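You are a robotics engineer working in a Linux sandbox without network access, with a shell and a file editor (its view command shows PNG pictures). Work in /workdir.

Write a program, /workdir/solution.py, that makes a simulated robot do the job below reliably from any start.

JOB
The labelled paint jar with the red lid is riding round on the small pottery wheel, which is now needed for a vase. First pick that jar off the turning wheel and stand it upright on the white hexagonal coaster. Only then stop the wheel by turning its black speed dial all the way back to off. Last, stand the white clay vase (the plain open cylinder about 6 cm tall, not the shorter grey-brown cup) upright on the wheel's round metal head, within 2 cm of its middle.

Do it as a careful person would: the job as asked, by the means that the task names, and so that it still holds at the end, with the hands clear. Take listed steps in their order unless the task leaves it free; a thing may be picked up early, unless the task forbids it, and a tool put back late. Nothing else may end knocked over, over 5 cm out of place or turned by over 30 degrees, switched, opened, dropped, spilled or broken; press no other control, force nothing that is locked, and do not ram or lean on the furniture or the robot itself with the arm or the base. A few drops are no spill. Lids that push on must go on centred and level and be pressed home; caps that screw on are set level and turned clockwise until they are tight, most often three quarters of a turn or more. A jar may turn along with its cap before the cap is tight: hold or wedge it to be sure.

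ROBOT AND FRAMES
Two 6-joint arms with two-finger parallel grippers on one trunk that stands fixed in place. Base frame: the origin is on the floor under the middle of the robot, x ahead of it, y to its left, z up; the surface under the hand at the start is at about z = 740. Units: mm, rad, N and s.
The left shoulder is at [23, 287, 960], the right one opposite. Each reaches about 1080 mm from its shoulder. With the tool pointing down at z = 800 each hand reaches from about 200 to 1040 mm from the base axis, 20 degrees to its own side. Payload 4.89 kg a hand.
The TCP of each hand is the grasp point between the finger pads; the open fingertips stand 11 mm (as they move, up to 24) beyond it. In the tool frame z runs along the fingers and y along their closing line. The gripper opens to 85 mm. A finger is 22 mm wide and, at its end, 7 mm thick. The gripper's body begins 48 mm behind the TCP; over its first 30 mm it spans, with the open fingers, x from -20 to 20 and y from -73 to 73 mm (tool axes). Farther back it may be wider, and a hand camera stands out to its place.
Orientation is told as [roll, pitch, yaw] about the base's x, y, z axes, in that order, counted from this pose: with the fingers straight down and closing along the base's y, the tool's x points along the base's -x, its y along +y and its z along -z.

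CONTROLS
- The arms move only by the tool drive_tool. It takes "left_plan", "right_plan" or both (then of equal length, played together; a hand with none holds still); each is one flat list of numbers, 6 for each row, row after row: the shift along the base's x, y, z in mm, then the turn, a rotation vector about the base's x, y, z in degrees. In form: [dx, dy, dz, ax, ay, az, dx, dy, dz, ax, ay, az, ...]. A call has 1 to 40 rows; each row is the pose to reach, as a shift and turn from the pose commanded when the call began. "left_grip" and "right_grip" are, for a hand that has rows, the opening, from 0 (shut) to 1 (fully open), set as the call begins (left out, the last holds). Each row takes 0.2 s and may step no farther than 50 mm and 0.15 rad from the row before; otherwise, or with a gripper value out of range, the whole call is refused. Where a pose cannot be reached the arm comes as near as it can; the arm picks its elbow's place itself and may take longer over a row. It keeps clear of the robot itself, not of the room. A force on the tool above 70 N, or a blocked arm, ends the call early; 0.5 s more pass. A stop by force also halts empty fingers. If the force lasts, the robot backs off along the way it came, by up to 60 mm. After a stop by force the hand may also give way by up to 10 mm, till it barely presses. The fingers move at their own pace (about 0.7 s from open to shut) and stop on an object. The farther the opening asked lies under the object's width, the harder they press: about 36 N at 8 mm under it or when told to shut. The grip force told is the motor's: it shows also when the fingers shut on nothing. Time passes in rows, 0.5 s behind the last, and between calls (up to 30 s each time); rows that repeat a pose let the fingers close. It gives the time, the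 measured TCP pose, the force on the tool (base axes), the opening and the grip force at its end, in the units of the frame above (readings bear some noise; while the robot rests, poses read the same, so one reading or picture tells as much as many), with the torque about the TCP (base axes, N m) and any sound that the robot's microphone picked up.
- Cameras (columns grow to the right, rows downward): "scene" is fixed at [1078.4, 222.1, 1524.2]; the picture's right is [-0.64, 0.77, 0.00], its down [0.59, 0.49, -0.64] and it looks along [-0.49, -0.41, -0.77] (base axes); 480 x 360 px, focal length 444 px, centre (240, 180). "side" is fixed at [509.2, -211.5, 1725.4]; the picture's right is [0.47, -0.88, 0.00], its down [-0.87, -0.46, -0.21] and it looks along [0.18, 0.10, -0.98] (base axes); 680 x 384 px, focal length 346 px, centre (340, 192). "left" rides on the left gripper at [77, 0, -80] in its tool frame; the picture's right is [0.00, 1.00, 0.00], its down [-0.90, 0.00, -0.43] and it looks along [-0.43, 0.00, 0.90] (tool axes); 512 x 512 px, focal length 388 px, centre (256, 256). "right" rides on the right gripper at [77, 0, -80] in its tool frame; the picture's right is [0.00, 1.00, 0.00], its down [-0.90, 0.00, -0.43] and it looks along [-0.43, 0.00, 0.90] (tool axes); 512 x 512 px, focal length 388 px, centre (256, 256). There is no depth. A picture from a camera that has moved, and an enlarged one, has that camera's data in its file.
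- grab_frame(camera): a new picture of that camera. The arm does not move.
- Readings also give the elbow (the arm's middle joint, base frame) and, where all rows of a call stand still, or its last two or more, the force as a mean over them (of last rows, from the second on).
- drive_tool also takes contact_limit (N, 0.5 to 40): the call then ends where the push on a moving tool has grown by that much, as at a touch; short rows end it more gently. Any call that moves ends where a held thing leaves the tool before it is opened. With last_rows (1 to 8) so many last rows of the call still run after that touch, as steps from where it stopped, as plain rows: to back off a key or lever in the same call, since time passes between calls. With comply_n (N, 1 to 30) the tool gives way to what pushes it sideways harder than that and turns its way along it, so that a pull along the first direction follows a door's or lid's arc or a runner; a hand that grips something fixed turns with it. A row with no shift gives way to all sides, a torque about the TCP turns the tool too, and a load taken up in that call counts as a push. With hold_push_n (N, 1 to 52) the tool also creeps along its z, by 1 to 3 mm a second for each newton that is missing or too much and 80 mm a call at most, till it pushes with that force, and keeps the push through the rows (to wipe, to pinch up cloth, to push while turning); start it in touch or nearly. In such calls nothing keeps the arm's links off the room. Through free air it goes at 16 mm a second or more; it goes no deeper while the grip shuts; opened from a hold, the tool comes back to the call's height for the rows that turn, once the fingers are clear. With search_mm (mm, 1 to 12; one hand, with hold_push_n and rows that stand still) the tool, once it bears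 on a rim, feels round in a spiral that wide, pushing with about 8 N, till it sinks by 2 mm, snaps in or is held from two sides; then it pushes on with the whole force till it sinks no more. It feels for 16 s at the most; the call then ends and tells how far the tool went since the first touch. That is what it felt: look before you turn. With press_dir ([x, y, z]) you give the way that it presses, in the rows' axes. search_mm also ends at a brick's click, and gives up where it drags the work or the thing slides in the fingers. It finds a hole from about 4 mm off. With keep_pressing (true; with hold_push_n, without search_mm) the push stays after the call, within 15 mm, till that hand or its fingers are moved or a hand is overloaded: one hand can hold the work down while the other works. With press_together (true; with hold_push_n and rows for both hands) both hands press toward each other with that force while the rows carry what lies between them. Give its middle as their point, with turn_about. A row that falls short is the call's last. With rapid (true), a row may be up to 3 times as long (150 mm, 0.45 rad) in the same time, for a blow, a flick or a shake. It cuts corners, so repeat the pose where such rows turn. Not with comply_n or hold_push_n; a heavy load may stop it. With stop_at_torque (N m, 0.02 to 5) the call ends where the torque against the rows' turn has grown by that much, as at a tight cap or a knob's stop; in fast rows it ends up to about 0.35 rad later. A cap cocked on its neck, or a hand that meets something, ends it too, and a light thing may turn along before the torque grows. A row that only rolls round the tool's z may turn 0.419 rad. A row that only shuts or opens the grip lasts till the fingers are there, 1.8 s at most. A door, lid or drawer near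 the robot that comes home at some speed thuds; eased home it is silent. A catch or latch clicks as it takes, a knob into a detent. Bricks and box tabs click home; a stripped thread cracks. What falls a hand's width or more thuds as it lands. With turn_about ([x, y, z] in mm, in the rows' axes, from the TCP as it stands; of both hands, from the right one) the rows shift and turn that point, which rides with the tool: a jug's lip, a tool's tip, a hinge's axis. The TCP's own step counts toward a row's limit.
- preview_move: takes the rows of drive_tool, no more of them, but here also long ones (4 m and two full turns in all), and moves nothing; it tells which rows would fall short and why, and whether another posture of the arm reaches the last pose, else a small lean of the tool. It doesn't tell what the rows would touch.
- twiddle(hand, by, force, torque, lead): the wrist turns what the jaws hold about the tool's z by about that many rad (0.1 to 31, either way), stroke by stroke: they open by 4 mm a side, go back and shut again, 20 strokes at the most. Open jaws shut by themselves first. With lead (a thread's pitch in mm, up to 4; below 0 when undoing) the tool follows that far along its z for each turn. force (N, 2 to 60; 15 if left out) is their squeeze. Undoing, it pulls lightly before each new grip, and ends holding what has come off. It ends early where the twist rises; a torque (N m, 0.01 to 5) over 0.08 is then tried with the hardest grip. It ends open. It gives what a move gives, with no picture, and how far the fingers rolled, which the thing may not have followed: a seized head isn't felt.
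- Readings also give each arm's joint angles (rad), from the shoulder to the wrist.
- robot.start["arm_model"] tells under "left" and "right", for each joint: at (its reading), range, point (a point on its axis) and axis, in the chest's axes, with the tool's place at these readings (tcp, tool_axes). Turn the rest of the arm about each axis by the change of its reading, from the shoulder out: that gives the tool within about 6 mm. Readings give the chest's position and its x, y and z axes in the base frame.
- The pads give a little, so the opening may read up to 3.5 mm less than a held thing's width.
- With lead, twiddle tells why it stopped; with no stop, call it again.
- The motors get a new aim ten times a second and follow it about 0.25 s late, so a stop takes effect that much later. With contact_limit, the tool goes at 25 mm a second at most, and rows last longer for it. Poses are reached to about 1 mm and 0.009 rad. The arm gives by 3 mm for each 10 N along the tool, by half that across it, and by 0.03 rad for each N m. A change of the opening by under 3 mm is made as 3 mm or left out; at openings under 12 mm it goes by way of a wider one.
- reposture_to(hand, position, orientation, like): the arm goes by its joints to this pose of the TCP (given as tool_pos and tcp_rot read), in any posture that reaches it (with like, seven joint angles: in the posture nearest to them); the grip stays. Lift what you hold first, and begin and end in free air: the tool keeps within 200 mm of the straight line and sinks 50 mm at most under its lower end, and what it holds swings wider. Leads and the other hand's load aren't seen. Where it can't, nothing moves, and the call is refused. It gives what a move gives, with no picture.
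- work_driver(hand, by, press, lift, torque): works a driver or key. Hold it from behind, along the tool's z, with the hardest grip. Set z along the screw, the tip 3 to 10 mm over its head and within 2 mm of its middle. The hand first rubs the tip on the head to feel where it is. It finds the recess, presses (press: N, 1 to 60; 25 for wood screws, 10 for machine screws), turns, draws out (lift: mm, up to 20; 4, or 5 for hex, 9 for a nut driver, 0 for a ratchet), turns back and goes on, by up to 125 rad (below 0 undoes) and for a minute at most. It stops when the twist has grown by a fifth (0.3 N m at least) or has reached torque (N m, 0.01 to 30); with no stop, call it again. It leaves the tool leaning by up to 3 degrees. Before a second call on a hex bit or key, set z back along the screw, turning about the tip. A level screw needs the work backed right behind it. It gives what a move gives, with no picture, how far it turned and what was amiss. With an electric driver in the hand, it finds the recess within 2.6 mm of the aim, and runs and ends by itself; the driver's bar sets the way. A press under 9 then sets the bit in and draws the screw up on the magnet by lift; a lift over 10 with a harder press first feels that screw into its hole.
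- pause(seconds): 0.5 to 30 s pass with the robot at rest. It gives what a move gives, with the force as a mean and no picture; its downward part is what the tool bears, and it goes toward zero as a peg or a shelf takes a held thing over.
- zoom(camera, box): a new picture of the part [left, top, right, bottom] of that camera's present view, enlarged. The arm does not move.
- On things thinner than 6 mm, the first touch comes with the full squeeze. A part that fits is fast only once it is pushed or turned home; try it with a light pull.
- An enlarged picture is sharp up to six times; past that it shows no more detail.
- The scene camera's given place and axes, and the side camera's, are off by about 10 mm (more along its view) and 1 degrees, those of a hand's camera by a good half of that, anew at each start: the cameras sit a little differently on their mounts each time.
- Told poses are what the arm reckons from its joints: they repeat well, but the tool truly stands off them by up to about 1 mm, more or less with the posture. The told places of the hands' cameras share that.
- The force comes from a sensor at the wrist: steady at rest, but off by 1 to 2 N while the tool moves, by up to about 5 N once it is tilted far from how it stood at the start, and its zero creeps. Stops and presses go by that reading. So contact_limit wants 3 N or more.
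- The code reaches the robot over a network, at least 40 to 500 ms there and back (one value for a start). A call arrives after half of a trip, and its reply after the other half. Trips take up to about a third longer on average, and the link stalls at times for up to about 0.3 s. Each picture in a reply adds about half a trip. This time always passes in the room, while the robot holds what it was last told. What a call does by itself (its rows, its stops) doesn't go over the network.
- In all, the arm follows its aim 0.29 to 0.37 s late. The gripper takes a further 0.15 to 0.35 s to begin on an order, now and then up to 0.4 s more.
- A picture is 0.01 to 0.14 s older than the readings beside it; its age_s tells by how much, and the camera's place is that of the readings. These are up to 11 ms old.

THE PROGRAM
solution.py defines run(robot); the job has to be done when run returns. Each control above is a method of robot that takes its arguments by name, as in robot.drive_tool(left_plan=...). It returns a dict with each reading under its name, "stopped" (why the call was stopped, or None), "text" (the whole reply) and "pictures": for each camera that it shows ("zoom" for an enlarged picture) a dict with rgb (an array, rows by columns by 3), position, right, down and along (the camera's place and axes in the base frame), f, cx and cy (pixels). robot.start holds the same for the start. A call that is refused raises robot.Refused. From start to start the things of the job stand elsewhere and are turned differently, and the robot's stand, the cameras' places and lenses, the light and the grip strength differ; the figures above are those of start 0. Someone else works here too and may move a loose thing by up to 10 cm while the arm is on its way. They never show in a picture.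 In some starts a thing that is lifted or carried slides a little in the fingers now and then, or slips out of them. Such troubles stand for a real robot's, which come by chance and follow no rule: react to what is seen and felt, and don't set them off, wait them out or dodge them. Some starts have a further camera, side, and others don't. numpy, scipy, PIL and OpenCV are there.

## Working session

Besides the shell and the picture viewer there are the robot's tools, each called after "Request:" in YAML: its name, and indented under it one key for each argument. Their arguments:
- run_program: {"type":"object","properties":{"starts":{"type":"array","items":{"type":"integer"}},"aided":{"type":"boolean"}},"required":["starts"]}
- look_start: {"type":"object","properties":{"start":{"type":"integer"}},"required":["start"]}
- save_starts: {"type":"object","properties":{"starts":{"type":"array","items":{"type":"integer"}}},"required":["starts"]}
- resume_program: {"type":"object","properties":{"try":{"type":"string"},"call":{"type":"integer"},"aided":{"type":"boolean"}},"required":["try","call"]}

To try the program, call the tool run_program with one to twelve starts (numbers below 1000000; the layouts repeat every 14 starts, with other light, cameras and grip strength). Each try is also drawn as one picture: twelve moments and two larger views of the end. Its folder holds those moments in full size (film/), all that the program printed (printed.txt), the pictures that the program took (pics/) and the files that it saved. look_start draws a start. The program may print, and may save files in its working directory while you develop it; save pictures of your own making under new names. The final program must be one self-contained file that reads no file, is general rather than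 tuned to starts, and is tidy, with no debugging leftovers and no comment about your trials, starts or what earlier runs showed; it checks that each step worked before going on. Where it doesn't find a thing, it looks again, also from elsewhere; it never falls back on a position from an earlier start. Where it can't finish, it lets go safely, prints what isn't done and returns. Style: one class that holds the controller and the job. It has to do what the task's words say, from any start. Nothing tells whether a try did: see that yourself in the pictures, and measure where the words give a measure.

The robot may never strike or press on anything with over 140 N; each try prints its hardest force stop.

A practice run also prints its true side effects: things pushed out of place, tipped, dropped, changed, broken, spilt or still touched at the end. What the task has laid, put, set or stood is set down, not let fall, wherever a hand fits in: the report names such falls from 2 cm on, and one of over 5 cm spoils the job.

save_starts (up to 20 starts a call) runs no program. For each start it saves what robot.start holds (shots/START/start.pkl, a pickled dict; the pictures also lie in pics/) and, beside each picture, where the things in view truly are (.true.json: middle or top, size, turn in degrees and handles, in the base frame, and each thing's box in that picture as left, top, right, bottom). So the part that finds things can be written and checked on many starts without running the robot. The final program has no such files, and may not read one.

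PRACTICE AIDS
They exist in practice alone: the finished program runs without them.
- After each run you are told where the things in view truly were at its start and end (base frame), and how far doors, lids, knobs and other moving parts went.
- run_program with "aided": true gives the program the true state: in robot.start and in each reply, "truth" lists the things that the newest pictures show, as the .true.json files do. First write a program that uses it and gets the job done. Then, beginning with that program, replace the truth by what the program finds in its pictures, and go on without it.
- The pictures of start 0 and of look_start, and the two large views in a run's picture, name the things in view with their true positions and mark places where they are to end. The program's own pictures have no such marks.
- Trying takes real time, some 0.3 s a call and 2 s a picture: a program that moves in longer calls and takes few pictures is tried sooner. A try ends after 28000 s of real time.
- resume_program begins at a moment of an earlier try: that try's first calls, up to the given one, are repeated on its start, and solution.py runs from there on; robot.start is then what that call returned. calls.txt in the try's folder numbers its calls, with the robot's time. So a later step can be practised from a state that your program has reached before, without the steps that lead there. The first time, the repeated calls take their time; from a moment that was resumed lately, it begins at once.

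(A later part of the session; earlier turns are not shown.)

```bash
cd /workdir; sed -n 330,660p dev/final.py
```

```text
        edges = [((9.65, 43.8, 9.6), (9.65, 48.4, 9.6), 12), ((-6, 42.8, 11), (6, 42.8, 11), 14),
                 ((-11, 42.8, -23), (-11, 42.8, 4), 24), ((11, 49.45, 5), (11, 49.45, -24), 20),
                 ((11, 44.8, -26.4), (11, 48.4, -26.4), 6)]
        points = np.vstack([np.linspace(a, b, count) for a, b, count in edges])
        tangents = np.vstack([np.tile(np.subtract(b, a), (count, 1)) for a, b, count in edges])
        points, tangents = (np.vstack([half, half * [1, -1, 1]]) for half in (points, tangents))
        view = dict(self.make_view(hand, picture), place=LENS_PLACE, axes=LENS_AXES)

        def mounted(error):
            return dict(view, place=LENS_PLACE + error[:3],
                        axes=LENS_AXES @ Rotation.from_rotvec(error[3:], degrees=True).as_matrix())

        def outline(error):
            pixels, ahead = self.project(mounted(error), np.array([points, points + 0.1 * tangents]))
            return pixels, unit(ahead - pixels)[:, ::-1] * [1, -1]

        shifts = combinations(*[np.arange(-21, 21.1, 1.5)] * 3)
        pixels, across = self.project(view, points[::2] - shifts[:, None]), 3.5 * outline(np.zeros(6))[1][::2]
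        contrast = np.linalg.norm(self.read(view, pixels + across) - self.read(view, pixels - across), axis=-1)
        seen = np.isfinite(contrast)
        votes = self.vote(contrast / 0.5, seen) * (seen.mean(1) > 0.55)
        for _ in range(4):
            shift = shifts[votes.argmax()]
            votes[np.linalg.norm(shifts - shift, axis=1) < 3.5] = 0
            error, quality = self.fit_outline(view, outline, np.r_[shift, 0, 0, 0], np.repeat([6, 0.6], 3))
            if quality > self.mounts[hand][2]:
                self.mounts[hand] = (mounted(error)["place"], mounted(error)["axes"], quality)

    def fit_outline(self, view, outline, guess, spread):
        """Adjust an outline's parameters to the picture's edges; also gives the share of it that lies on them."""
        values = guess
        for reach in (7, 4, 3, 2):
            pixels, normals = outline(values)
            offsets = np.arange(-reach - 0.5, reach + 0.6, 0.25)
            profile = np.exp(self.read(view, pixels[:, None] + offsets[:, None] * normals[:, None]) / 2)
            contrast = np.nan_to_num(np.linalg.norm(profile[:, 4:] - profile[:, :-4], axis=2))
            edges = pixels + offsets[contrast.argmax(1) + 2, None] * normals
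            clear = contrast.max(1) > 0.025

            def misfit(trial):
                return ((outline(trial)[0] - edges) * normals).sum(1)[clear]

            values = least_squares(lambda trial: np.r_[misfit(trial), (trial - guess) / spread], values,
                                   loss="cauchy", f_scale=max(0.5, reach / 5)).x
        seen = np.isfinite(profile).all(axis=(1, 2)).sum()
        return values, (np.abs(misfit(values)) < 1).sum() / max(seen, 0.6 * len(pixels))

    # ---- What the things look like: each score samples a margin inside and outside the thing's outline ----

    def score_jar(self, view, centres, margin):
        out = heading(np.arange(0, 360, 18.0))
        inner = self.sample(view, centres, np.vstack([(25.7 - margin) * out, 10 * out[::4]]))
        outer = self.sample(view, centres, (25.7 + margin) * out)
        near = self.facing(view, centres, out)
        far_edge = self.vote((redness(inner[:, :20]) - redness(outer)) / 0.2, ~near)
        whole_edge = self.vote(np.abs(inner[:, :20] - outer).max(-1) / 0.2)
        return 0.85 * np.minimum(self.vote(redness(inner) / 0.2), far_edge) + 0.15 * whole_edge

    def coaster_step(self, view, centres, inner, outer, out):
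        """The vote for white at the inner points and none at the outer ones, and the share of them that is in view."""
        foot = (TOP["coaster"] - BENCH) * self.facing(view, centres, out)[..., None] * UP
        step = self.sample(view, centres, inner) - self.sample(view, centres, outer - foot)
        seen = np.isfinite(step[..., 0])
        return self.vote(np.minimum(step[..., 2] / 0.12, (step[..., 2] - step[..., 0]) / 0.08), seen), seen.mean(1)

    def score_coaster(self, view, centres, margin):
        scores = []
        for turn in np.arange(0, 60, 3 * margin):
            sides = np.repeat(np.arange(0, 360, 60.0), 3) + turn
            out = heading(sides)
            edge = 33.5 * out + np.tile([-13, 0, 13], 6)[:, None] * heading(sides + 90)
            vote, seen = self.coaster_step(view, centres, edge - margin * out, edge + margin * out, out)
            scores.append(vote * np.minimum(seen / 0.55, 1))
        return np.max(scores, 0)

    def score_corners(self, view, centre):
        """High for a hexagon, which reaches farther at its corners than at its sides; low for a round coaster."""
        scores = []
        for turn in np.arange(0, 60, 3.0):
            sides = np.repeat(np.arange(0, 360, 60.0), 2) + turn
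            out, corners = heading(sides), heading(sides + np.tile([-30, 30], 6))
            scores.append(self.coaster_step(view, grid(centre, 2, 0.5), 36.3 * corners, 35.3 * out, out)[0])
        return np.max(scores)

    def score_vase(self, view, centres, margin):
        out = heading(np.arange(0, 360, 20.0))
        rim = self.sample(view, centres, 20.8 * out)
        hole = self.sample(view, centres, (18.3 - margin) * out)
        outer = self.sample(view, centres, (23.5 + margin) * out)
        ring = self.vote((rim - hole).mean(-1) / 0.15)
        far_edge = self.vote(np.abs(rim - outer).max(-1) / 0.12, ~self.facing(view, centres, out))
        return (0.75 * ring + 0.25 * far_edge) * whiteness(rim)

    def score_wheel(self, view, centres, margin):
        out = heading(np.arange(0, 360, 10.0))
        head, pan = (self.sample(view, centres, (radius - margin) * out + rise * UP)
                     - self.sample(view, centres, (radius + margin) * out + rise * UP)
                     for radius, rise in ((RADIUS["wheel"], 0), (PAN_RADIUS, PAN_TOP - TOP["wheel"])))
        return 0.6 * self.vote(head[..., 0] / 0.15) + 0.4 * self.vote(np.abs(pan).max(-1) / 0.15)

    def score_dial(self, view, centres, margin):
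        out = heading(np.arange(0, 360, 10.0))
        near = self.facing(view, centres, out)
        foot = (TOP["dial"] - HOUSING_TOP) * near[..., None] * UP
        inner = self.sample(view, centres, (RADIUS["dial"] - margin) * out - foot)
        outer = self.sample(view, centres, (RADIUS["dial"] + margin) * out - foot)
        dark = self.vote(-self.sample(view, centres, 9 * out[::3])[..., 0] / 0.3)
        return 0.8 * self.vote((outer - inner)[..., 0] / 0.5, near | (out @ self.front(centres[0]) > 0)) + 0.2 * dark

    @staticmethod
    def surface(view, name, tops, axis, angles, depths, swell=0.0):
        """Points on the side of the jar or the vase; angles count round its axis from where it faces the camera."""
        toward = unit(np.cross(np.cross(axis, view["place"] - tops), axis))
        out = heading(angles)[..., :2] @ np.stack([toward, np.cross(axis, toward)], 1)
        return tops[:, None] + (np.interp(depths, *PROFILE[name]) + swell)[:, None] * out - depths[:, None] * axis

    def ring(self, view, name, tops, axis, depth):
        """The colours across the near side of the jar or the vase, at one depth under its top."""
        points = self.surface(view, name, tops, axis, np.linspace(-50, 50, 7), np.full(7, depth))
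        return self.read(view, self.project(view, points))

    def silhouette(self, view, name, tops, axis, swell):
        """The colours along the top, the foot and the flanks of the jar or the vase."""
        length, sight = PROFILE[name][0][-1], view["place"] - tops
        above, beside = (sight @ axis)[:, None], np.linalg.norm(np.cross(sight, axis), axis=1, keepdims=True)
        arc, ones, depths = np.linspace(-60, 60, 6), np.ones(6), np.array([3, 10, 27, 36, 45, 54])
        flank = np.degrees(np.arccos(np.minimum(RADIUS[name] / beside, 1))) * ones
        angles = np.hstack([arc + 180 * (above > 0), arc + 180 * (above < -length), flank, -flank])
        depths = np.r_[-swell * ones, (length + swell) * ones, depths, depths]
        return self.read(view, self.project(view, self.surface(view, name, tops, axis, angles, depths, swell)))

    def score_held_jar(self, view, tops):
        lid, gap, collar, neck, foot, below = (redness(self.ring(view, "jar", tops, UP, depth))
                                               for depth in (11.6, 14, 16.3, 19.2, 56.3, 59.8))
        return self.vote(np.hstack([(lid - gap) / 0.3, (collar - np.maximum(gap, neck)) / 0.3, (foot - below) / 0.15]))

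    def score_body(self, view, name, tops, axis, margin):
        inner, outer = (self.silhouette(view, name, tops, axis, swell) for swell in (-margin, margin))
        step = inner - outer
        if name == "vase":
            whiter = np.maximum(step[..., 2] / 0.15, (step[..., 2] - step[..., 0]) / 0.06)
            sides = self.vote(whiter.reshape(-1, 4, 6))
            body = np.hstack([self.ring(view, name, tops, axis, depth) for depth in (6, 31, 56)])
            return (sides.mean(1) + sides.min(1)) / 2 * whiteness(body)
        upper, lower, neck = (redness(self.ring(view, name, tops, axis, depth)) for depth in (3, 10, 21))
        lid = self.vote(np.hstack([upper, lower, np.minimum(upper, lower) - neck]) / 0.2)
        return (lid + self.vote(np.abs(step).max(-1) / 0.2 - 0.3)) / 2

    def score_top(self, view, name, middle, axis):
        """Above zero if the axis points to the jar's lid or the vase's mouth, judged by the end that is in view."""
        sight = unit(view["place"] - middle)
        facing, across = sight @ axis, unit(np.cross(axis, sight))
        ends = grid(middle + np.sign(facing) * HEIGHT[name] / 2 * axis, 2, 1.0)
        out = heading(np.arange(0, 360, 20.0))[:, :2] @ np.array([across, np.cross(axis, across)])
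        rim, face = (self.sample(view, ends, radius * out) for radius in (20.8, 14))
        if name == "jar":
            return facing ** 3 * self.vote((redness(face) - 0.33) / 0.2).mean()
        return facing ** 3 * (self.vote((rim - face).mean(-1) / 0.2 - 0.3).max() - 0.5)

    def front(self, point):
        return heading(bearing(point - self.places["wheel"]))

    def search(self, view, name, cells, count=1):
        """The best matches for a thing among the cells, as (score, place)."""
        score = getattr(self, "score_" + name)
        cells = cells[self.shows(view, cells)]
        if not len(cells):
            return [(0.0, None)]
        scores = np.concatenate([score(view, part, 3.2) for part in np.array_split(cells, len(cells) // 4000 + 1)])
        matches = []
        for _ in range(count):
            peak = cells[scores.argmax()]
            scores[apart(cells, peak) < 35] = -1
            near = grid(peak, 4.5, 0.5)
            rough, sharp = score(view, near, 3.2), score(view, near, 1.5)
            both = rough + sharp
            matches.append((rough.max(), near[both > both.max() - 0.03].mean(0)))
        return sorted(matches, key=lambda match: -match[0])

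    def search_body(self, views, name, middles, axes, margin):
        """The best match for a thing that may rest any way up: the score, its middle and its axis."""
        scores = np.mean([[self.score_body(view, name, middles + HEIGHT[name] / 2 * axis, axis, margin)
                           for axis in axes] for view in views], 0)
        axis, middle = np.unravel_index(scores.argmax(), scores.shape)
        return scores.max(), middles[middle], axes[axis]

    def pointer_angle(self, view, dial):
        """The bearing of the white line on the dial's bar, and how clearly it shows."""
        angles = np.arange(0, 360, 1.0)
        line = np.linspace(5, 12, 8)[:, None, None] * heading(angles)
        centres = grid(at_height(dial, DIAL_BAR_TOP), 1.5, 0.5)
        middle, left, right = (self.sample(view, centres, (line + side * heading(angles + 90)).reshape(-1, 3))[..., 1]
                               for side in (0, 2.2, -2.2))
        contrast = np.nan_to_num(middle - np.maximum(left, right)).reshape(len(centres), len(line), -1).mean(1)
        weights = np.maximum(contrast - 0.85 * contrast.max(), 0).sum(0)
        return bearing(weights @ heading(angles)), contrast.max()

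    # ---- Finding things ----

    def levelled(self, name, points):
        """The points at the height that the thing's top has if it stands there."""
        heights = np.full(points.shape[:-1], TOP.get(name, BENCH))
        if name in HEIGHT and "dial" in self.places:
            front = self.front(self.places["dial"])
            offsets = (points - self.places["dial"]) @ np.column_stack([front, np.cross(UP, front)])
            heights[(np.abs(offsets) < HOUSING_HALF).all(-1)] = HOUSING_TOP
            for support in ("coaster", "wheel"):
                heights[apart(points, self.places[support]) < RADIUS[support] - 4] = TOP[support]
        return points + (heights + HEIGHT.get(name, 0) - points[..., 2])[..., None] * UP

    def viewpoint(self, hand, point, height, azimuth=None, least_slant=12, radius=np.inf):
        """The cost, the hand and a pose at this height that looks at the point as steeply as the reach allows."""
        outward = self.outward(hand, point)
        azimuth = outward if azimuth is None else outward + wrap(azimuth - outward)
        poses = combinations([0], [0], [0], azimuth + np.arange(-90, 91, 10), np.arange(least_slant - AIM, 50, 3))
        axes = tool_axes(poses)
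        lens, sight = axes @ LENS_PLACE, axes @ [-np.sin(np.radians(AIM)), 0, np.cos(np.radians(AIM))]
        poses[:, :3] = point - lens - sight * ((point[2] - height - lens[:, 2]) / sight[:, 2])[:, None]
        cost = poses[:, 4] + 0.4 * np.abs(poses[:, 3] - azimuth) + (0 if hand == self.hand else 15)
        twist = np.abs(poses[:, 3] - outward)
        cost[(self.slack(hand, poses) < 15) | (twist > 100) | (np.hypot(*poses[:, :2].T) > radius)] = np.inf
        return cost.min(), hand, poses[cost.argmin()]

    def look_at(self, point, height, **wishes):
        """Aim a hand's camera at the point; gives its view, or None if no hand gets there."""
        cost, hand, pose = cheapest(self.viewpoint(hand, point, height, **wishes) for hand in HANDS)
        if np.isinf(cost):
            return None
        self.use(hand)
        self.travel(hand, pose, opening=FULL_OPENING)
        return self.take_view(hand)

    def spot(self, view, name, point, half=SEARCH_HALF):
        """Note the thing's place if the view clearly shows it at the point, or all of it somewhere round there."""
        cells = self.levelled(name, grid(point, half, 3.0))
        whole = self.shows(view, cells[:, None] + RADIUS[name] * heading(np.arange(0, 360, 45.0))).all(1)
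        for score, place in self.search(view, name, cells[whole | (apart(cells, point) < 15)], count=2):
            if score > SURE[name] and (name != "coaster" or self.score_corners(view, place) > SURE["corners"]):
                self.places[name] = place
                return True
        return False

    def hints(self, name):
        """Rough places for a thing in the wide views, best first. The wheel gives itself away by the red lid."""
        cells = self.levelled(name, grid(np.array([700.0, 100.0, 0.0]), 700, 3.0))
        if name == "wheel":
            name, cells = "jar", cells + HEIGHT["jar"] * UP
        matches = [match for view in self.overviews for match in self.search(view, name, cells, count=3)]
        return [place for score, place in sorted(matches, key=lambda match: -match[0])[:6] if score > POSSIBLE]

    def where_to_look(self, name):
        """The last known place, the hints, new hints with the arms out of the way, then the bench piece by piece."""
        if name in self.places:
            yield self.places[name]
        else:
            yield from self.hints(name)
        self.park(self.hand or "left")
        self.overviews = [self.take_view(camera) for camera in self.wood if camera not in HANDS]
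        yield from self.hints(name)
        for x, side in ((400, 1), (620, -1), (840, 1), (1060, -1)):
            yield from (np.array([x, y, 0.0]) for y in np.arange(-400, 701, 220)[::side])

    def views_of(self, name):
        """Views to look for a thing in, with the points they aim at: a close one where it last was, then high ones."""
        if name in self.places:
            point = self.places[name]
            view = self.look_at(point, max(point[2] + 120, CROSSING_HEIGHT))
            if view:
                yield view, point
        tried = []
        for point in self.where_to_look(name):
            if all(apart(point, other) > 60 for other in tried):
                tried.append(point)
                view = self.look_at(self.levelled(name, point), SURVEY_HEIGHT, radius=SURVEY_RADIUS)
                if view:
                    yield view, point

    def find(self, name):
        if not any(self.spot(view, name, point) for view, point in self.views_of(name)):
            raise Unfinished(f"the {name} was not found")

    def find_fallen(self, view, name, point):
        """If the view suggests that the thing has fallen near the point, measure its middle and axis from two sides."""
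        middles = self.levelled(name, grid(point, SEARCH_HALF + 40, 4.0)) - HEIGHT[name] / 2 * UP
        axes = np.vstack([heading(np.arange(0, 360, 15.0)), UP, -UP])
        score, middle, axis = self.search_body([view], name, middles[self.shows(view, middles)], axes, 4)
        if score < POSSIBLE:
            return None
        views = [view] + [self.look_at(middle, 1000, azimuth=bearing(axis) + end, least_slant=40) for end in (0, 180)]
        views = [view for view in views if view][-2:]
        for half, lean in ((24, 0.25), (9, 0.12), (4, 0.05), (2, 0)):
            middles = middle + combinations(*[np.linspace(-half, half, 11)] * 3)
            middles = middles[middles[:, 2] > BENCH + RADIUS[name] - 5]
            score, middle, axis = self.search_body(views, name, middles, axes, 2.4 + half / 15)
            if score < (LIKELY if lean else SURE["body"]):
                return None
            if sum(self.score_top(view, name, middle, axis) for view in views) < 0:
                axis = -axis
            axes = unit(axis + combinations(*[[-lean, 0, lean]] * 3))
        axis = np.sign(axis[2]) * UP if abs(axis[2]) > 0.7 else heading(bearing(axis))
        self.places[name] = middle + (HEIGHT[name] / 2 if axis[2] else RADIUS[name]) * UP
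        return middle, axis

    def locate(self, name):
        """Find the jar or the vase; gives the view that shows it and, unless it is upright, its middle and axis."""
        for view, point in self.views_of(name):
            if self.spot(view, name, point):
                return view, None
            fallen = self.find_fallen(view, name, point)
            if fallen:
                return view, None if fallen[1] @ UP > 0.5 else fallen
        raise Unfinished(f"the {name} was not found")

    def read_dial(self):
        """Measure the dial's place; gives how far it has to turn, anticlockwise from above, to be off."""
        wheel, known = self.places["wheel"], self.places.get("dial")
        toward = bearing(wheel - known) if known is not None else np.mean([self.outward(hand, wheel) for hand in HANDS])
        cells = grid(at_height(wheel, TOP["dial"]), 120, 2.0)
        cells = cells[np.abs(apart(cells, wheel) - DIAL_DISTANCE) < 8]
        for azimuth in toward + np.array([0, -35, 35, -70, 70]):
            point = at_height(wheel - 90 * heading(azimuth), TOP["dial"])
            view = self.look_at(point, CROSSING_HEIGHT + 20, azimuth=azimuth, least_slant=25)
            score, dial = self.search(view, "dial", cells)[0] if view else (0, None)
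            if score > SURE["dial"]:
                close = self.take_close_view(self.hand, view, dial, 40)
                dial = self.search(close, "dial", grid(dial, 4, 1.0))[0][1]
                angle, clarity = self.pointer_angle(close, dial)
                if clarity > 0.3:
                    self.places["dial"] = dial
                    return wrap(bearing(wheel - dial) + DIAL_OFF - angle)
        raise Unfinished("the dial was not found")
```

```bash
cd /workdir; sed -n 660,960p dev/final.py; cat dev/build.sh dev/tail.py dev/exp26.py dev/patch.py
```

```text
        raise Unfinished("the dial was not found")

    def free_spot(self, name, cost_of):
        """The least costly bare piece of bench in front of the wheel to stand a thing on."""
        front = self.front(self.places["dial"])
        offsets = combinations([220, 280, 340], np.arange(-240, 241, 60)) @ np.array([front, np.cross(UP, front)])
        spots = [spot for spot in self.levelled(name, self.places["wheel"] + offsets)
                 if min(apart(spot, place) for place in self.places.values()) > 110]
        costs = [cost_of(spot) for spot in spots]
        for cost, spot in sorted(zip(costs, spots), key=lambda choice: choice[0]):
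            view = self.look_at(spot, SURVEY_HEIGHT) if np.isfinite(cost) else None
            if view:
                patch = self.sample(view, grid(at_height(spot, BENCH), 50, 4.0), 0)[:, 0]
                odd = ~(np.abs(patch[:, 2] - patch[:, 0]) < 0.15) | (np.abs(patch[:, 1] - np.median(patch[:, 1])) > 0.35)
                if odd.mean() < 0.03 and np.median(patch[:, 1]) > -0.5:
                    return spot
        raise Unfinished(f"no hand can bring the {name} to its place")

    # ---- Picking up and setting down ----

    def grip_pose(self, hand, name, place, tilt, twists=range(-95, 96, 5)):
        """The cost of the best pose with this tilt that holds a thing whose top is at the place, and that pose."""
        azimuths = self.outward(hand, place) + np.array(twists)
        poses = combinations(*(place - GRIP_DEPTH[name] * UP)[:, None], azimuths, [tilt])
        stages = [poses, shifted(poses, up=30), shifted(poses, back=HOVER["back"]), shifted(poses, **HOVER)]
        cost = self.strain(hand, stages, FULL_OPENING, but=name)
        return cost.min(), poses[cost.argmin()]

    def plan(self, name, source, target):
        """The cost, the hand and its poses to take a thing that stands at the source and stand it at the target."""
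        choices = []
        for hand in HANDS:
            for tilt in np.arange(LEAST_TILT[name], 56, 2.5):
                (taking, start), (setting, end) = (self.grip_pose(hand, name, place, tilt) for place in (source, target))
                choices.append((taking + setting, hand, start, end))
        return cheapest(choices)

    def fallen_grips(self, hand, name, middle, axis):
        """The poses that take a fallen thing by its sides or by its ends, each with its cost and the opening for it."""
        outward = self.outward(hand, middle)
        if axis[2]:
            poses = combinations(*middle[:, None], outward + np.arange(-90, 91, 15), [40, 50])
            ways = [(shifted(poses, back=OFF_AXIS), 2 * RADIUS[name], 0)]
        else:
            # A thing that lies higher than the bench lies among others, and has most likely rolled against one.
            crowded = 1500 * (middle[2] > BENCH + RADIUS[name] + 4)
            ways = [(combinations(*(middle + along * axis + OFF_AXIS * UP)[:, None],
                                  outward + wrap(bearing(axis) - outward + np.array([turn, turn + 180])),
                                  np.arange(-65, 56, 10)), width, extra)
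                    for along, turn, width, extra in ((HEIGHT[name] / 2 - GRIP_DEPTH[name], 0, 2 * RADIUS[name], crowded),
                                                      (20, 0, 2 * RADIUS[name], crowded + 50), (0, 90, HEIGHT[name], 0))]
        for poses, width, extra in ways:
            costs = extra + self.strain(hand, [poses, shifted(poses, up=70)], width + PLAY, but=name)
            yield from ((cost, hand, pose, width + PLAY) for cost, pose in zip(costs, poses) if cost < np.inf)

    def plan_raising(self, name, axis, grips, target):
        """The best of the grips to stand a fallen thing at the target, or else to lay it there crosswise."""
        laid = target + (GRIP_DEPTH[name] + RADIUS[name] + OFF_AXIS - HEIGHT[name]) * UP
        choices = [(np.inf,)]
        for cost, hand, start, opening in grips:
            ahead = round(heading(start[3]) @ axis)
            if ahead and abs(start[4] + 90 * ahead) < 70:
                setting, end = self.grip_pose(hand, name, target, start[4] + 90 * ahead)
            else:
                twists = (-80, 80) if ahead or axis[2] else (-10, 10)
                setting, end = self.grip_pose(hand, name, laid, start[4] + 90 * axis[2], twists)
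                cost += 1000
            choices.append((cost + setting, hand, start, end, opening))
        return cheapest(choices)

    def holds(self):
        return 40 < self.opening(self.hand) < 65

    def circles(self, name):
        return name == "jar" and self.places[name][2] > TOP["wheel"] + HEIGHT[name] / 2

    def let_go(self):
        """Open the fingers and draw the hand back and up."""
        self.set_opening(self.hand, FULL_OPENING)
        self.held = None
        pose = self.pose(self.hand)
        self.move(self.hand, [shifted(pose, back=10, up=40), shifted(pose, **HOVER)], step=20)

    def grasp(self, name, way, opening=FULL_OPENING, step=5.0):
        """Bring the fingers round a thing along the way, with this step on its last leg; grip it and lift it."""
        hand = self.hand
        if (self.move(hand, way[:-1], step=5, opening=opening, contact_limit=8)
                or self.move(hand, way[-1:], step=step, contact_limit=8)):
            self.blocked.append(way[-1])
            self.move(hand, [shifted(self.pose(hand), up=2)])
        if np.linalg.norm((self.pose(hand) - way[-1])[:3]) < 15:
            self.set_opening(hand, 0)
        if self.holds():
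            self.held, self.blocked = name, []
            pose, width = self.pose(hand), self.opening(hand)
            self.move(hand, [shifted(pose, up=30)], step=10)
            if self.opening(hand) > width - 1.4:
                return True
            if self.holds():  # It has slid to a narrower part: put it back.
                self.lower(pose)
        self.let_go()
        return False

    def pick(self, name, hand, pose):
        """Take a last look from just above a standing thing, or the wheel that it circles on, and grasp it."""
        circling = self.circles(name)
        landmark, rises = ("wheel", [0]) if circling else (name, np.arange(-6, 22, 1.5))
        expected = self.places[landmark]
        self.use(hand)
        if not self.travel(hand, shifted(pose, **HOVER), opening=FULL_OPENING):
            return False
        offsets = combinations(np.arange(-9, 10, 3), rises) @ np.array([heading(pose[3] + 90), UP])
        score, seen = self.search(self.take_view(hand), landmark, expected + offsets)[0]
        if score < LIKELY:
            return False
        pose[:3] += (seen - expected) / 2
        if not circling:
            return self.grasp(name, [shifted(pose, up=40), pose])
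        # The fingers creep in from outside the jar's circle, so that each round nudges it toward the wheel's middle.
        outside = shifted(pose, back=apart(self.places[name], expected) + 45)
        return self.grasp(name, [shifted(outside, up=50), outside, shifted(pose, back=3)], FUNNEL_OPENING, step=0.3)

    def seat(self, view):
        """Measure where the held jar's top is; gives how far that lies ahead of the TCP and above it."""
        pose = self.pose(self.hand)
        axes = np.array([heading(pose[3]), UP])
        offsets = combinations(np.arange(-30, 31, 1.0), GRIP_DEPTH["jar"] + np.arange(-42, 9, 0.5))
        scores = self.score_held_jar(view, pose[:3] + offsets @ axes)
        best = scores > scores.max() - 0.04
        offset = offsets[best].mean(0) if scores.max() > LIKELY else np.array([0.0, GRIP_DEPTH["jar"]])
        self.places["jar"] = pose[:3] + offset @ axes
        return offset

    def check_coaster(self, view):
        """Note the coaster's place anew if the view shows it beside the jar."""
        self.spot(self.without(view, "jar"), "coaster", self.places["coaster"], 120)

    def aim_jar(self, pose):
        """Correct the pose over the coaster for where that now lies and for how the jar sits in the fingers."""
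        view = self.take_view(self.hand)
        ahead, above = self.seat(view)
        self.check_coaster(view)
        cost, aim = self.grip_pose(self.hand, "jar", self.places["coaster"] + HEIGHT["jar"] * UP, pose[4])
        return shifted(aim if np.isfinite(cost) else pose, back=ahead, up=GRIP_DEPTH["jar"] - above)

    def carry(self, pose):
        """Bring the held thing over the pose, unless it is close by; gives whether it is still held."""
        if self.holds() and np.linalg.norm(pose - self.pose(self.hand)) > 80:
            self.travel(self.hand, shifted(pose, up=50))
        return self.holds()

    def lower(self, pose):
        self.move(self.hand, [pose], step=1.6, contact_limit=4)

    def set_down(self, name, pose):
        """Carry the held thing to the pose, lower it until it touches and let go."""
        if self.carry(pose) and name == "jar" and apart(pose[:3], self.places["coaster"]) < 1:
            pose = self.aim_jar(pose)
        if self.carry(pose):
            if not self.move(self.hand, [shifted(pose, up=25), shifted(pose, up=12)], step=5, contact_limit=6):
                self.lower(shifted(pose, up=-45))
        self.places[name] = self.levelled(name, self.pose(self.hand)[:3])
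        self.let_go()

    def stand_up(self, name, middle, axis):
        """Bring a thing that has fallen over to a bare piece of bench and, if the grip allows, stand it up there."""
        grips = [grip for hand in HANDS for grip in self.fallen_grips(hand, name, middle, axis)]
        target = self.free_spot(name, lambda spot: self.plan_raising(name, axis, grips, spot)[0])
        _, hand, start, end, opening = self.plan_raising(name, axis, grips, target)
        self.use(hand)
        if self.travel(hand, shifted(start, up=70)) and self.grasp(name, [shifted(start, up=45), start], opening):
            self.set_down(name, end)

    def bring(self, name, target):
        """Move a standing thing to the target, or part of the way if no single grip reaches both places."""
        source = self.places["wheel"] + HEIGHT[name] * UP if self.circles(name) else self.places[name]
        cost, hand, start, end = self.plan(name, source, target)
        if np.isinf(cost):
            stop = self.free_spot(name, lambda spot: self.plan(name, source, spot)[0] + self.plan(name, spot, target)[0])
            _, hand, start, end = self.plan(name, source, stop)
        if self.pick(name, hand, start):
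            self.set_down(name, end)

    def is_on(self, view, name, support):
        if name == "jar" and apart(self.places[name], self.places[support]) < 60:
            self.check_coaster(view)
        return apart(self.places[name], self.places[support]) < TOLERANCE[name]

    def transfer(self, name, support):
        """Work on a thing until a picture shows it upright on the middle of its support."""
        for _ in range(TRIES):
            view, fallen = self.locate(name)
            if fallen:
                self.stand_up(name, *fallen)
            elif self.is_on(view, name, support):
                return
            else:
                self.bring(name, self.places[support] + HEIGHT[name] * UP)
        raise Unfinished(f"the {name} is not on the middle of the {support}")

    # ---- The dial ----

    def dial_poses(self, azimuths, tilts):
        """Poses with the fingertips astride the dial's bar, leaning away from the wheel's pan."""
        poses = combinations(*self.places["dial"][:, None], azimuths, tilts)
        axes = tool_axes(poses)
        poses[:, :3] += (3.5 - 11 * axes[:, 2, :1]) * UP - self.fingertip(8) * axes[..., 2]
        return shifted(poses, back=5)

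    def turn_dial(self, turn):
        off = bearing(self.places["wheel"] - self.places["dial"]) + DIAL_OFF
        tilts = np.arange(25, 56, 2.5)
        stages = [self.dial_poses([azimuth], tilts) for azimuth in np.linspace(off - turn, off, 5)]
        stages.append(shifted(stages[0], back=30, up=40))
        costs = np.array([self.strain(hand, stages, 12, but="dial") for hand in HANDS])
        if np.isinf(costs.min()):
            raise Unfinished("no hand can turn the dial")
        side, choice = np.unravel_index(costs.argmin(), costs.shape)
        hand = HANDS[side]
        self.use(hand)
        if self.travel(hand, stages[-1][choice], opening=24):
            if not self.move(hand, [stages[0][choice]], step=4, contact_limit=6):
                self.set_opening(hand, 0)
                azimuths = np.r_[np.arange(off - turn, off - 10, 4), np.arange(off - min(turn, 8), off + 3, 1.5)]
                self.follow(hand, self.dial_poses(azimuths, [tilts[choice]]), stop_at_torque=0.3)
                self.set_opening(hand, 15)
            self.move(hand, [shifted(self.pose(hand), back=35, up=35)], step=10)

    def stop_wheel(self):
        for _ in range(TRIES):
            turn = self.read_dial()
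            if turn < 4:
                return
            self.turn_dial(turn)
        raise Unfinished("the dial is not at off")

    # ---- The job ----

    def move_jar(self):
        for name in ("vase", "coaster", "wheel"):
            self.find(name)
        self.read_dial()
        self.find("wheel")
        self.places["jar"] = self.places["wheel"] + HEIGHT["jar"] * UP
        self.transfer("jar", "coaster")

    def run(self):
        steps = [("standing the jar on the coaster", self.move_jar),
                 ("stopping the wheel", self.stop_wheel),
                 ("standing the vase on the wheel", lambda: self.transfer("vase", "wheel")),
                 ("the last check of the jar", lambda: self.transfer("jar", "coaster"))]
        try:
            while steps:
                steps[0][1]()
                steps.pop(0)
        except (Unfinished, self.robot.Refused) as reason:
            print(f"Not done: {', '.join(text for text, _ in steps)} ({reason}).")
        if self.held:
            pose = self.pose(self.hand)
            self.lower(shifted(pose, up=BENCH - pose[2]))
            self.let_go()
        self.park(self.hand or "left")


def run(robot):
    WheelJob(robot).run()
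#!/bin/sh
cd /workdir/dev; if [ "$1" = final ]; then cp final.py ../solution.py; else cat final.py tail.py $1 > ../solution.py; fi; python -m py_compile ../solution.py && echo built; rm -rf ../__pycache__

# ================= dev wrapper =================
import pickle, time, traceback, builtins
LOG=open('log.txt','w')
def print(*a):
    builtins.print(*a,file=LOG,flush=True)
    if str(a[0]).startswith(('RESULT','Traceback','Not done')): builtins.print(*a)
np.set_printoptions(suppress=True, precision=1, linewidth=200)
NAMES={'jar':'red paint jar','vase':'dry clay vase','coaster':'hexagonal clay coaster','dial':'wheel speed dial','wheel':'top of the wheel head'}
class Spy:
    def __init__(s,robot):
        s._r=robot; s.start=robot.start; s.Refused=robot.Refused; s.truth={}; s.n=0; s.note(robot.start)
    def note(s,o):
        for t in o.get('truth') or []:
            old=s.truth.get(t['name']); s.truth[t['name']]=t
            if old and t['name'] not in ('wheel head','red paint jar lid','paper towel','art brush') and ('centre' in t or 'top' in t):
                a,b=(np.array(x.get('centre') or x.get('top')) for x in (old,t))
                W=s.truth.get('top of the wheel head')
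                if t['name']=='red paint jar' and W and abs(b[2]-872)<2 and t.get('tilt',0)<2:
                    ra,rb=(apart(x,np.array(W['top'])) for x in (a,b))
                    if abs(ra-rb)>1.5 or rb<13: print(f'      TRUTH orbit {rb:.1f}')
                elif np.linalg.norm(a-b)>3 or abs(old.get('tilt',0)-t.get('tilt',0))>2 or abs(old.get('now',0)-t.get('now',0))>0.5:
                    print('      TRUTH',t['name'],b,'tilt',t.get('tilt'),'now',t.get('now'))
    def __getattr__(s,k):
        def call(**kw):
            o=getattr(s._r,k)(**kw); s.n+=1
            if k=='drive_tool':
                h='left' if 'left_plan' in kw else 'right'
                ex={a:round(b,2) for a,b in kw.items() if not a.endswith('plan')}
                R=Rotation.from_euler('xyz',o[h+'_tcp_rot']).as_matrix()@FINGERS_DOWN; az=wrap(bearing(R[:,1])-90); tl=np.degrees(np.arctan2(R[:,2]@heading(az),-R[2,2]))
                print(f"  #{s.n} t={o['time_s']:.1f} {h[0]} rows={len(kw[h+'_plan'])//6} {ex} ->",np.r_[o[h+'_tool_pos'],az,tl],'F',np.array(o[h+'_ft_force']),'T',[round(x,2) for x in o[h+'_torque']],'open',o[h+'_opening'],o[h+'_grip_force'],(o['stopped'] or '').split(';')[0],' '.join(l for l in o['text'].split('\n') if 'sound' in l.lower() or 'heard' in l.lower()))
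            else: print(f'  #{s.n}',k,kw)
            s.note(o); return o
        return call
class Dev(WheelJob):
    saved=[]
    def true(self,name):
        t=self.robot.truth.get(NAMES[name]); return None if t is None else np.array(t.get('centre') or t.get('top'))
    def __init__(self,robot):
        self.saved=[]; super().__init__(robot)
    def make_view(self,camera,picture):
        v=super().make_view(camera,picture); v['id']=len(self.saved)
        self.saved.append(dict(camera=camera,jpg=cv2.imencode('.png',picture['rgb'])[1],wood=self.wood[camera],searches=[],n=self.robot.n,held=getattr(self,'held',None),pose=self.pose(camera) if camera in HANDS else None,truth=dict(self.robot.truth),**{k:v[k] for k in('f','centre','place','axes')}))
        return v
    def search(self,view,name,cells,count=1):
        m=super().search(view,name,cells,max(count,2)); t=self.true(name)
        self.saved[view['id']]['searches'].append((name,cells.mean(0),np.ptp(cells[:,0])/2,m,t))
        print('    search',name,'z',round(m[0][1][2]) if m[0][1] is not None else 0,[(round(float(a),2),None if b is None else b[:2].round(1).tolist()) for a,b in m],'err',None if t is None or m[0][1] is None else (m[0][1]-t)[:2])
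        return m[:count]
    def search_body(self,views,name,*a):
        m=super().search_body(views,name,*a); t=self.true(name); print('    body',name,[v['id'] for v in views],round(float(m[0]),2),m[1],round(bearing(m[2])),m[2][2],'err',None if t is None else m[1]-t); return m
    def seat(self,view):
        r=super().seat(view); t=self.true(self.held); p=self.pose(self.hand)
        print('    seat',r,'err',None if t is None else np.array([heading(p[3]),UP])@(self.places[self.held]-t-[0,0,33.4 if self.held=='jar' else 31.5])); return r
    def pointer_angle(self,view,dial):
        a,c=super().pointer_angle(view,dial); print(f"    pointer to turn {wrap(bearing(self.places['wheel']-dial)+60-a):.1f} clarity {c:.2f}"); return a,c
    def calibrate(self,hand,picture):
        q=self.mounts[hand][2]; super().calibrate(hand,picture)
        if q!=self.mounts[hand][2]: print('    mount',hand,self.mounts[hand][0]-LENS_PLACE,round(self.mounts[hand][2],2))
def traced(name):
    def f(self,*a,**k):
        print(name,*[x for x in a if not isinstance(x,dict) and not callable(x)]); r=getattr(WheelJob,name)(self,*a,**k)
        if r is not None and not isinstance(r,dict): print('  =',name,r)
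        return r
    setattr(Dev,name,f)
for _n in ['find','read_dial','turn_dial','let_go','pick','set_down','stop_wheel','park','free_spot','transfer','stand_up','find_fallen','aim_jar']:
    if hasattr(WheelJob,_n): traced(_n)
def run(robot):
    j=Dev(Spy(robot))
    try: j.run()
    except Unfinished as e: print('Not done',e)
    except Exception: print(traceback.format_exc())
    pickle.dump(j.saved,open('views.pkl','wb'))

class Drop(Dev):
    """practice only: let the thing fall in mid carry, again and again"""
    todo=None
    def carry(self,pose):
        name=self.held
        if self.todo==name and self.holds():
            self.todo=None; hand=self.hand; p=self.pose(hand); h=max(CARRY_HEIGHT,p[2])
            a=shifted(p,up=h-p[2]); b=shifted(pose,up=h-pose[2]); L=apart(a[:3],b[:3])
            d=self.rng.uniform(*self.span[name]); print('INJECT',name,round(d),'of',round(L))
            self.move(hand,[a,a+(b-a)*min(d/L,0.9)]) or self.move(hand,[a+(b-a)*min((d+60)/L,1)],opening=2*RADIUS[name]+self.rng.uniform(3,12))
            self.set_opening(hand,0)
        return super().carry(pose)
    def run(self):
        self.rng=np.random.default_rng(int(self.robot.start['left_tool_pos'][0]*10)+SEED)
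        self.span={'jar':(75,125),'vase':(20,120)}
        self.todo='jar'; self.move_jar(); print('RESULT jar',self.true('jar'),self.true('coaster'))
        for k in range(LOOPS):
            self.bring('jar',self.places['wheel']+HEIGHT['jar']*UP+np.array([8,0,0]))
            self.todo='jar'; self.transfer('jar','coaster'); print('RESULT jar',self.true('jar'),self.true('coaster'))
        self.stop_wheel(); self.todo='vase'; self.transfer('vase','wheel'); print('RESULT vase',self.true('vase'),self.true('wheel'))
        self.park(self.hand)
SEED,LOOPS=0,1
def run(robot):
    j=Drop(Spy(robot))
    try: j.run()
    except Unfinished as e: print('Not done',e)
    except Exception: print(traceback.format_exc())
    pickle.dump(j.saved,open('views.pkl','wb'))
s=open('/workdir/dev/final.py').read()
def rep(a,b):
    global s
    assert s.count(a)==1,(s.count(a),a)
    s=s.replace(a,b)
def between(a,b,new):
    global s
    assert s.count(a)==1,(s.count(a),a)
    i=s.index(a); j=s.index(b,i+1); s=s[:i]+new+s[j:]
def done(): open('/workdir/dev/final.py','w').write(s)
```

```bash
cd /workdir; cp dev/final.py dev/final_v4.py; cat dev/t_in.py dev/vu.py dev/show.sh dev/t_ff2.py dev/t_fall.py; ls runs | tail -30; python dev/rec.py '023_*' | head -120
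```

```text
from vu import *
from t_f1 import job
import glob,re
j=job(truth(2)[0]); print(j.arms['left'])
print([ (np.round(r,2)) for r in j.robot.start['arm_model']['left']['range']])
def parts(hand,poses):
    arm=j.arms[hand]; along=tool_axes(poses)[...,2]; wrist=poses[...,:3]-arm['tool']*along
    across=heading(j.outward(hand,wrist)+90); link=arm['wrist']*unit(np.cross(along,across))
    e=wrist-link-arm['offset']*across-arm['base']
    return np.linalg.norm(e,axis=-1),apart(wrist,arm['base']),e[...,2],np.hypot(e[...,0],e[...,1])
for p in ([378.4,591.1,924.3,59.4,40],[324.4,312.4,925,55.8,40],[324.4,312.4,783,55.8,40],[370,382,925,63.5,40],[420,480,1090,0,0]):
    print(p,np.round(parts('left',np.array(p,float)),0))
a=np.array([700,580,925,26,40.]); b=np.array([324.4,312.4,925,55.8,40]); print(np.round(parts('left',np.linspace(a,b,12))[0]))
rows=[]
for f in glob.glob('/workdir/runs/0[12]*/log.txt'):
    for l in open(f):
        m=re.match(r'\s*#(\d+) t=\S+ (.) rows=.*?-> \[(.*?)\]',l)
        if m and len(m[3].split())==5:
            p=np.array(m[3].split(),float); rows.append((*np.round(parts('left' if m[2]=='l' else 'right',p)),f.split('/')[-2],m[1],m[2],p))
rows.sort(key=lambda r:r[0]); last=None; n=0
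for r in rows:
    if r[4]!=last and n<14: print(r); n+=1
    last=r[4]
from util import *
from final import *
np.set_printoptions(suppress=True,precision=2,linewidth=170)
J=WheelJob.__new__(WheelJob)
def views(run):
    V=pickle.load(open(f'/workdir/runs/{run}/views.pkl','rb'))
    for v in V:
        v['rgb']=cv2.imdecode(v['jpg'],1); v['colours']=WheelJob.log_colours(v)-v['wood']
    return V
def rings(v,base,prof,u=UP,sc=2,gain=1.6):
    im=cv2.resize(np.clip(v['rgb']*gain,0,255).astype(np.uint8),None,fx=sc,fy=sc,interpolation=cv2.INTER_CUBIC)
    a=np.cross(u,[0.3,0.5,0.1]); a/=np.linalg.norm(a); b=np.cross(u,a); t=np.radians(np.arange(0,360,4))[:,None]
    for h,r in prof:
        p=(J.project(v,base+h*u+r*(np.cos(t)*a+np.sin(t)*b))+0.5)*sc-0.5
        for q in p: cv2.circle(im,(int(round(q[0])),int(round(q[1]))),1,(0,255,0),-1)
    return im
#!/bin/sh
# show.sh run-dir [from-pattern] [to-pattern]
grep -v -e "TRUTH paper towel" -e "TRUTH art brush" -e "pause {" -e "grab_frame" -e "zoom {" /workdir/runs/$1/log.txt | sed -n "/${2:-.}/,/${3:-ZZZ}/p" | sed -e 's/ T \[[^]]*\]//' -e "s/'//g" -e 's/  */ /g' | cut -c1-${W:-200}
# offline: replay every find_fallen of logged runs
from vu import *
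from t_f1 import job
import re,time,sys,glob
for d in sorted(sum((glob.glob('/workdir/runs/'+p) for p in sys.argv[1:]),[])):
    run=d.split('/')[-1]; V=views(run); j=job(truth(int(run.split('start')[1])%14)[0]); L=[l.strip() for l in open(d+'/log.txt')]; seen=set()
    for k,l in enumerate(L):
        m=re.match(r'body (\w+) \[(\d+), (\d+)\]',l)
        if not m or m[0] in seen: continue
        seen.add(m[0]); name=m[1]; first=[re.match(r'body \w+ \[(\d+)\] \S+ \[(.*?)\]',x) for x in L[max(k-14,0):k]]; first=[f for f in first if f][-1]
        ids=[int(first[1]),int(m[2]),int(m[3])]; t=V[ids[-1]]['truth']; c=np.array(t['red paint jar' if name=='jar' else 'dry clay vase']['centre'])
        j.places={'coaster':at_height(t['hexagonal clay coaster']['centre'],747),'wheel':np.array(t['top of the wheel head']['top']),'dial':at_height(t['wheel speed dial']['centre'],792)}
        q=[V[i] for i in ids[1:]]; j.look_at=lambda *a,**k: q.pop(0) if q else None
        a=(np.array(t['red paint jar lid']['centre'])-c)/27 if name=='jar' else np.zeros(3)
        sc=[]; j.search_body=lambda *x: (sc.append(WheelJob.search_body(j,*x)),sc[-1])[1]
        r=j.find_fallen(V[ids[0]],name,np.array(first[2].split(),float))
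        near=apart(sc[-1][1],c)<40
        if near or sc[-1][0]>0.55: print(run,name,ids,'TRUE' if near else 'other',[round(float(s[0]),2) for s in sc],None if r is None else (r[0]-c-1.7*a).round(1),sc[-1][2],a)
from vu import *
import sys
def crop(v,p,half=55,n=260):
    c=J.project(v,p); h=half*v['f']/np.linalg.norm(p-v['place'])
    M=np.array([[n/2/h,0,n/2-c[0]*n/2/h],[0,n/2/h,n/2-c[1]*n/2/h]])
    return cv2.warpAffine(np.clip(v['rgb']*1.4,0,255).astype(np.uint8),M,(n,n),flags=cv2.INTER_CUBIC)
if __name__=='__main__':
    rows=[]
    for run,ids in (('021_start38',(14,15,16)),('021_start37',(14,15,16)),('021_start39',(25,26,27))):
        V=views(run); rows.append(np.hstack([crop(V[i],np.array(V[ids[-1]]['truth']['red paint jar']['centre'])) for i in ids]))
    V=views('021_start40'); rows2=[crop(V[i],np.array(V[i]['truth']['red paint jar']['centre'])) for i in (15,16)]+[crop(V[-1],np.array([856,-4,816.]))]
    im=np.hstack([np.vstack(rows),np.vstack(rows2)])
    cv2.imwrite('m.png',im[...,::-1])
017_start20
017_start25
017_start26
018_start28
018_start29
018_start30
018_start41
019_start31
019_start32
019_start33
019_start34
019_start35
019_start36
019_start41
020_start33
021_start37
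021_start38
021_start39
021_start40
022_start37
022_start38
022_start39
022_start40
023_start42
023_start43
023_start44
023_start45
023_start46
023_start47
024_start44
== 023_start42
pick set[543 -192 781 10 40 ]
INJECT jar 80 of 433 F:0.96 [786.2 -117.8 777.7] 148 0.25306957281586673 err [-1.8 2.2 0.7] STAND set[567 -83 774 0 -65 ] pick set[543 -192 781 10 40 ] RESULT jar [539. -193. 777.] [541. -193. 743.] pick set[985 -155 876 8 40 ] pick set[541 -192 781 10 40 ]
INJECT jar 81 of 434 MOVED damp clay cup [827. -224. 774.] F:0.95 [817.6 -141.7 774.7] 128 0.04667491759475263 err [2.6 -1.7 -0.3] STAND F:0.95 [820.6 -144.7 776.9] 131 0.0 err [1.6 -1.7 1.9] STAND set[779 43 774 13 5 ] F:0.92 [778.3 39.3 766.1] 106 0.052460166965994696 err [1.3 -2.7 -0.9] STAND set[567 -83 774 0 -65 ] pick set[541 -192 781 10 40 ] RESULT jar [538. -193. 777.] [541. -193. 743.] pick set[977 -155 883 8 17]
INJECT vase 31 of 271 nf0.41 nf0.47 F:0.75 [664. -724.5 759.9] 88 -0.18334680076628385 err [-125. -693.5 -11.1] STAND BLOCKED#260 F:0.74 [664.8 -718.9 759.3] 73 -0.28450394704351234 err [-124.2 -687.9 -11.7] STAND DROP#288 MOVED ink pad [662. -740. 747.] MOVED ink pad lid [714. -791. 745.] MOVED ink pad [667. -724. 747.] MOVED ink pad lid [719. -775. 745.] F:0.73 [663.2 -717.7 765.1] 74 -0.2611686809351992 err [-125.8 -686.7 -5.9] STAND MOVED ink pad [663. -742. 747.] MOVED ink pad lid [716. -793. 745.] F:0.76 [652.8 -742.5 759.1] -125 -0.12214886858559917 err [-136.2 -711.5 -11.9] STAND MOVED ink pad [669. -738. 747.] MOVED ink pad lid [722. -789. 745.] F:0.75 [661.2 -740.3 759.3] -109 -0.35663673785204725 err [-127.8 -709.3 -11.7] STAND BLOCKED#368 STOP#372 F:0.78 [668.8 -724.3 759.1] -112 -0.15020237081560125 err [-120.2 -693.3 -11.9] STAND STOP#396 MOVED ink pad [677. -728. 747.] MOVED ink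 pad lid [730. -778. 745.] nf0.67 F:0.75 [678. -718.1 760.5] 80 -0.3390534496089117 err [-111. -687.1 -10.5] STAND MOVED ink pad [677. -732. 747.] MOVED ink pad lid [730. -783. 745.] F:0.73 [676.4 -730.7 765.3] 90 -0.2175222277642966 err [-112.6 -699.7 -5.7] STAND MOVED ink pad [679. -760. 747.] MOVED ink pad lid [732. -810. 745.] MOVED ink pad [679. -773. 747.] MOVED ink pad lid [732. -824. 745.] F:0.83 [671. -780.3 762.9] -66 -0.3252221959850909 err [-118. -749.3 -8.1] STAND STOP#485 Not done the vase is not on the middle of the wheel
== 023_start43
pick set[501 -34 781 27 40 ]
INJECT jar 85 of 506 MOVED damp clay tile [795. -56. 752.] F:0.95 [865.3 -48.9 773.3] 133 -0.06705571489636757 err [0.3 -0.9 -1.7] STAND set[811 65 774 14 15 ] F:0.95 [801.7 58.9 762.9] 101 -0.0577134871389829 err [-0.3 -3.1 -4.1] STAND DROP#79 F:0.95 [803.1 55.5 762.9] 101 0.12974492161532913 err [0.1 0.5 -3.1] STAND set[642 66 774 -19 -45 ] pick set[501 -34 781 -33 40 ] RESULT jar [500. -32. 777.] [503. -34. 743.] pick set[1017 -49 876 13 40 ] pick set[500 -33 781 28 40 ]
INJECT jar 80 of 506 MOVED damp clay cup [864. -118. 774.] pick FAIL pick FAIL pick FAIL pick FAIL pick FAIL pick FAIL pick FAIL pick FAIL pick FAIL Not done the jar is not on the middle of the coaster
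== 023_start44
pick set[324 310 781 55 40 ]
INJECT jar 95 of 459 nf0.36 nf0.43 nf0.52 F:0.91 [341.8 571.8 764.7] 67 0.0 err [-0.2 -5.2 -2.3] STAND set[421 819 774 62 25 ] pick set[324 310 781 55 40 ] pick FAIL pick FAIL pick FAIL pick FAIL pick FAIL pick FAIL pick FAIL Not done the jar is not on the middle of the coaster
== 023_start45
pick set[790 136 781 -11 40 ]
INJECT jar 91 of 235 nf0.33 nf0.41 F:0.97 [614.8 128.5 763.9] 161 0.16052472666514062 err [-2.2 1.5 -3.1] STAND set[649 -29 774 2 -45 ] pick set[790 136 781 28 40 ] RESULT jar [790. 135. 777.] [792. 136. 743.] pick set[982 -12 876 16 40 ] pick set[791 136 781 28 40 ]
INJECT jar 80 of 236 F:0.92 [815.4 186.6 763.1] -103 0.2746310345152244 err [-0.6 -2.4 -5.9] STAND set[606 12 774 -25 -45 ] pick set[791 136 781 -11 40 ] RESULT jar [789. 136. 777.] [792. 136. 743.] pick set[974 -12 883 -17 35 ]
INJECT vase 105 of 434 F:0.97 [932.8 368.4 763.1] 93 -0.33674572459821633 err [-1.2 3.4 1.1] STAND set[649 -27 781 -26 25 ] pick set[974 -12 883 -17 35 ] RESULT vase [978. -13. 873.] [976. -14. 842.]
== 023_start46
pick set[761 221 781 39 40 ]
INJECT jar 112 of 373 pick set[761 221 781 -5 40 ] RESULT jar [760. 222. 777.] [761. 221. 743.] pick set[983 -84 876 12 40 ] pick set[761 221 781 39 40 ]
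INJECT jar 88 of 372 F:0.91 [917.9 157.9 762.5] -107 0.13420564851936373 err [-1.1 -0.1 -4.5] STAND BLOCKED#106 set[565 -11 774 1 -65 ] pick set[761 221 781 -5 40 ] RESULT jar [758. 222. 777.] [761. 221. 743.] pick FAIL pick set[975 -84 883 12 22]
INJECT vase 88 of 290 F:0.89 [751.9 69.1 765.7] 108 -0.12179561436648265 err [-1.1 4.1 3.7] STAND set[565 -11 781 2 -65 ] pick set[975 -84 883 12 22] RESULT vase [975. -85. 873.] [976. -85. 842.]
== 023_start47
pick set[370 382 781 63 40 ]
INJECT jar 79 of 425 pick set[370 382 781 63 40 ] RESULT jar [370. 380. 777.] [370. 382. 743.] pick set[758 580 876 23 40 ] pick set[369 381 781 63 40 ]
INJECT jar 107 of 426 F:0.94 [487.5 454.3 771.1] -45 0.997740110105718 err [-0.5 -0.7 1.1] pick set[369 381 781 63 40 ] RESULT jar [369. 378. 777.] [370. 382. 743.] pick set[750 580 883 23 0 ]
INJECT vase 104 of 433 nf0.36 nf0.41 nf0.38 nf0.54 F:0.84 [1011.5 430.1 782.3] 81 -0.40790634709093565 err [558.5 -286.9 11.3] STAND STOP#207 nf0.37 nf0.63 nf0.66 nf0.39 F:0.76 [254.5 463.4 800.7] 39 -0.17017443330820917 err [-198.5 -253.6 29.7] STAND nf0.44 nf0.44 nf0.1  nf0.55 nf0.7  STOP#290 nf0.08 nf0.33 F:0.78 [635. -317.4 767.7] -44 -0.3768622112031604 err [182. -1034.4 -3.3] STAND BLOCKED#314 MOVED clay chiminea [719. -420. 792.] F:0.8 [632.8 -324.2 759.3] 3 -0.28338856829987247 err [179.8 -1041.2 -11.7] STAND F:0.77 [641. -319.2 764.9] -42 -0.3212562853108113 err [188. -1036.2 -6.1] STAND MOVED sanding sponge [669. -346. 753.] MOVED emery cloth [739. -247. 743.] F:0.78 [667.6 -338.4 759.7] -30 -0.4021381316747571 err [214.6 -1055.4 -11.3] STAND BLOCKED#366 F:0.79 [671.8 -341.8 759.7] -19 -0.2674449034416563 err [218.8 -1058.8 -11.3] STAND MOVED sanding sponge [661. -344. 753.] F:0.75 [658.8 -347.2 759.3] 40 -0.18766353426688853 err [205.8 -1064.2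 -11.7] STAND MOVED sanding sponge [658. -347. 753.] F:0.73 [658.6 -342.6 759.3] 37 -0.12238975772722067 err [205.6 -1059.6 -11.7] STAND MOVED sanding sponge [655. -346. 753.] MOVED sanding sponge [654. -342. 753.] Not done the vase is not on the middle of the wheel
```

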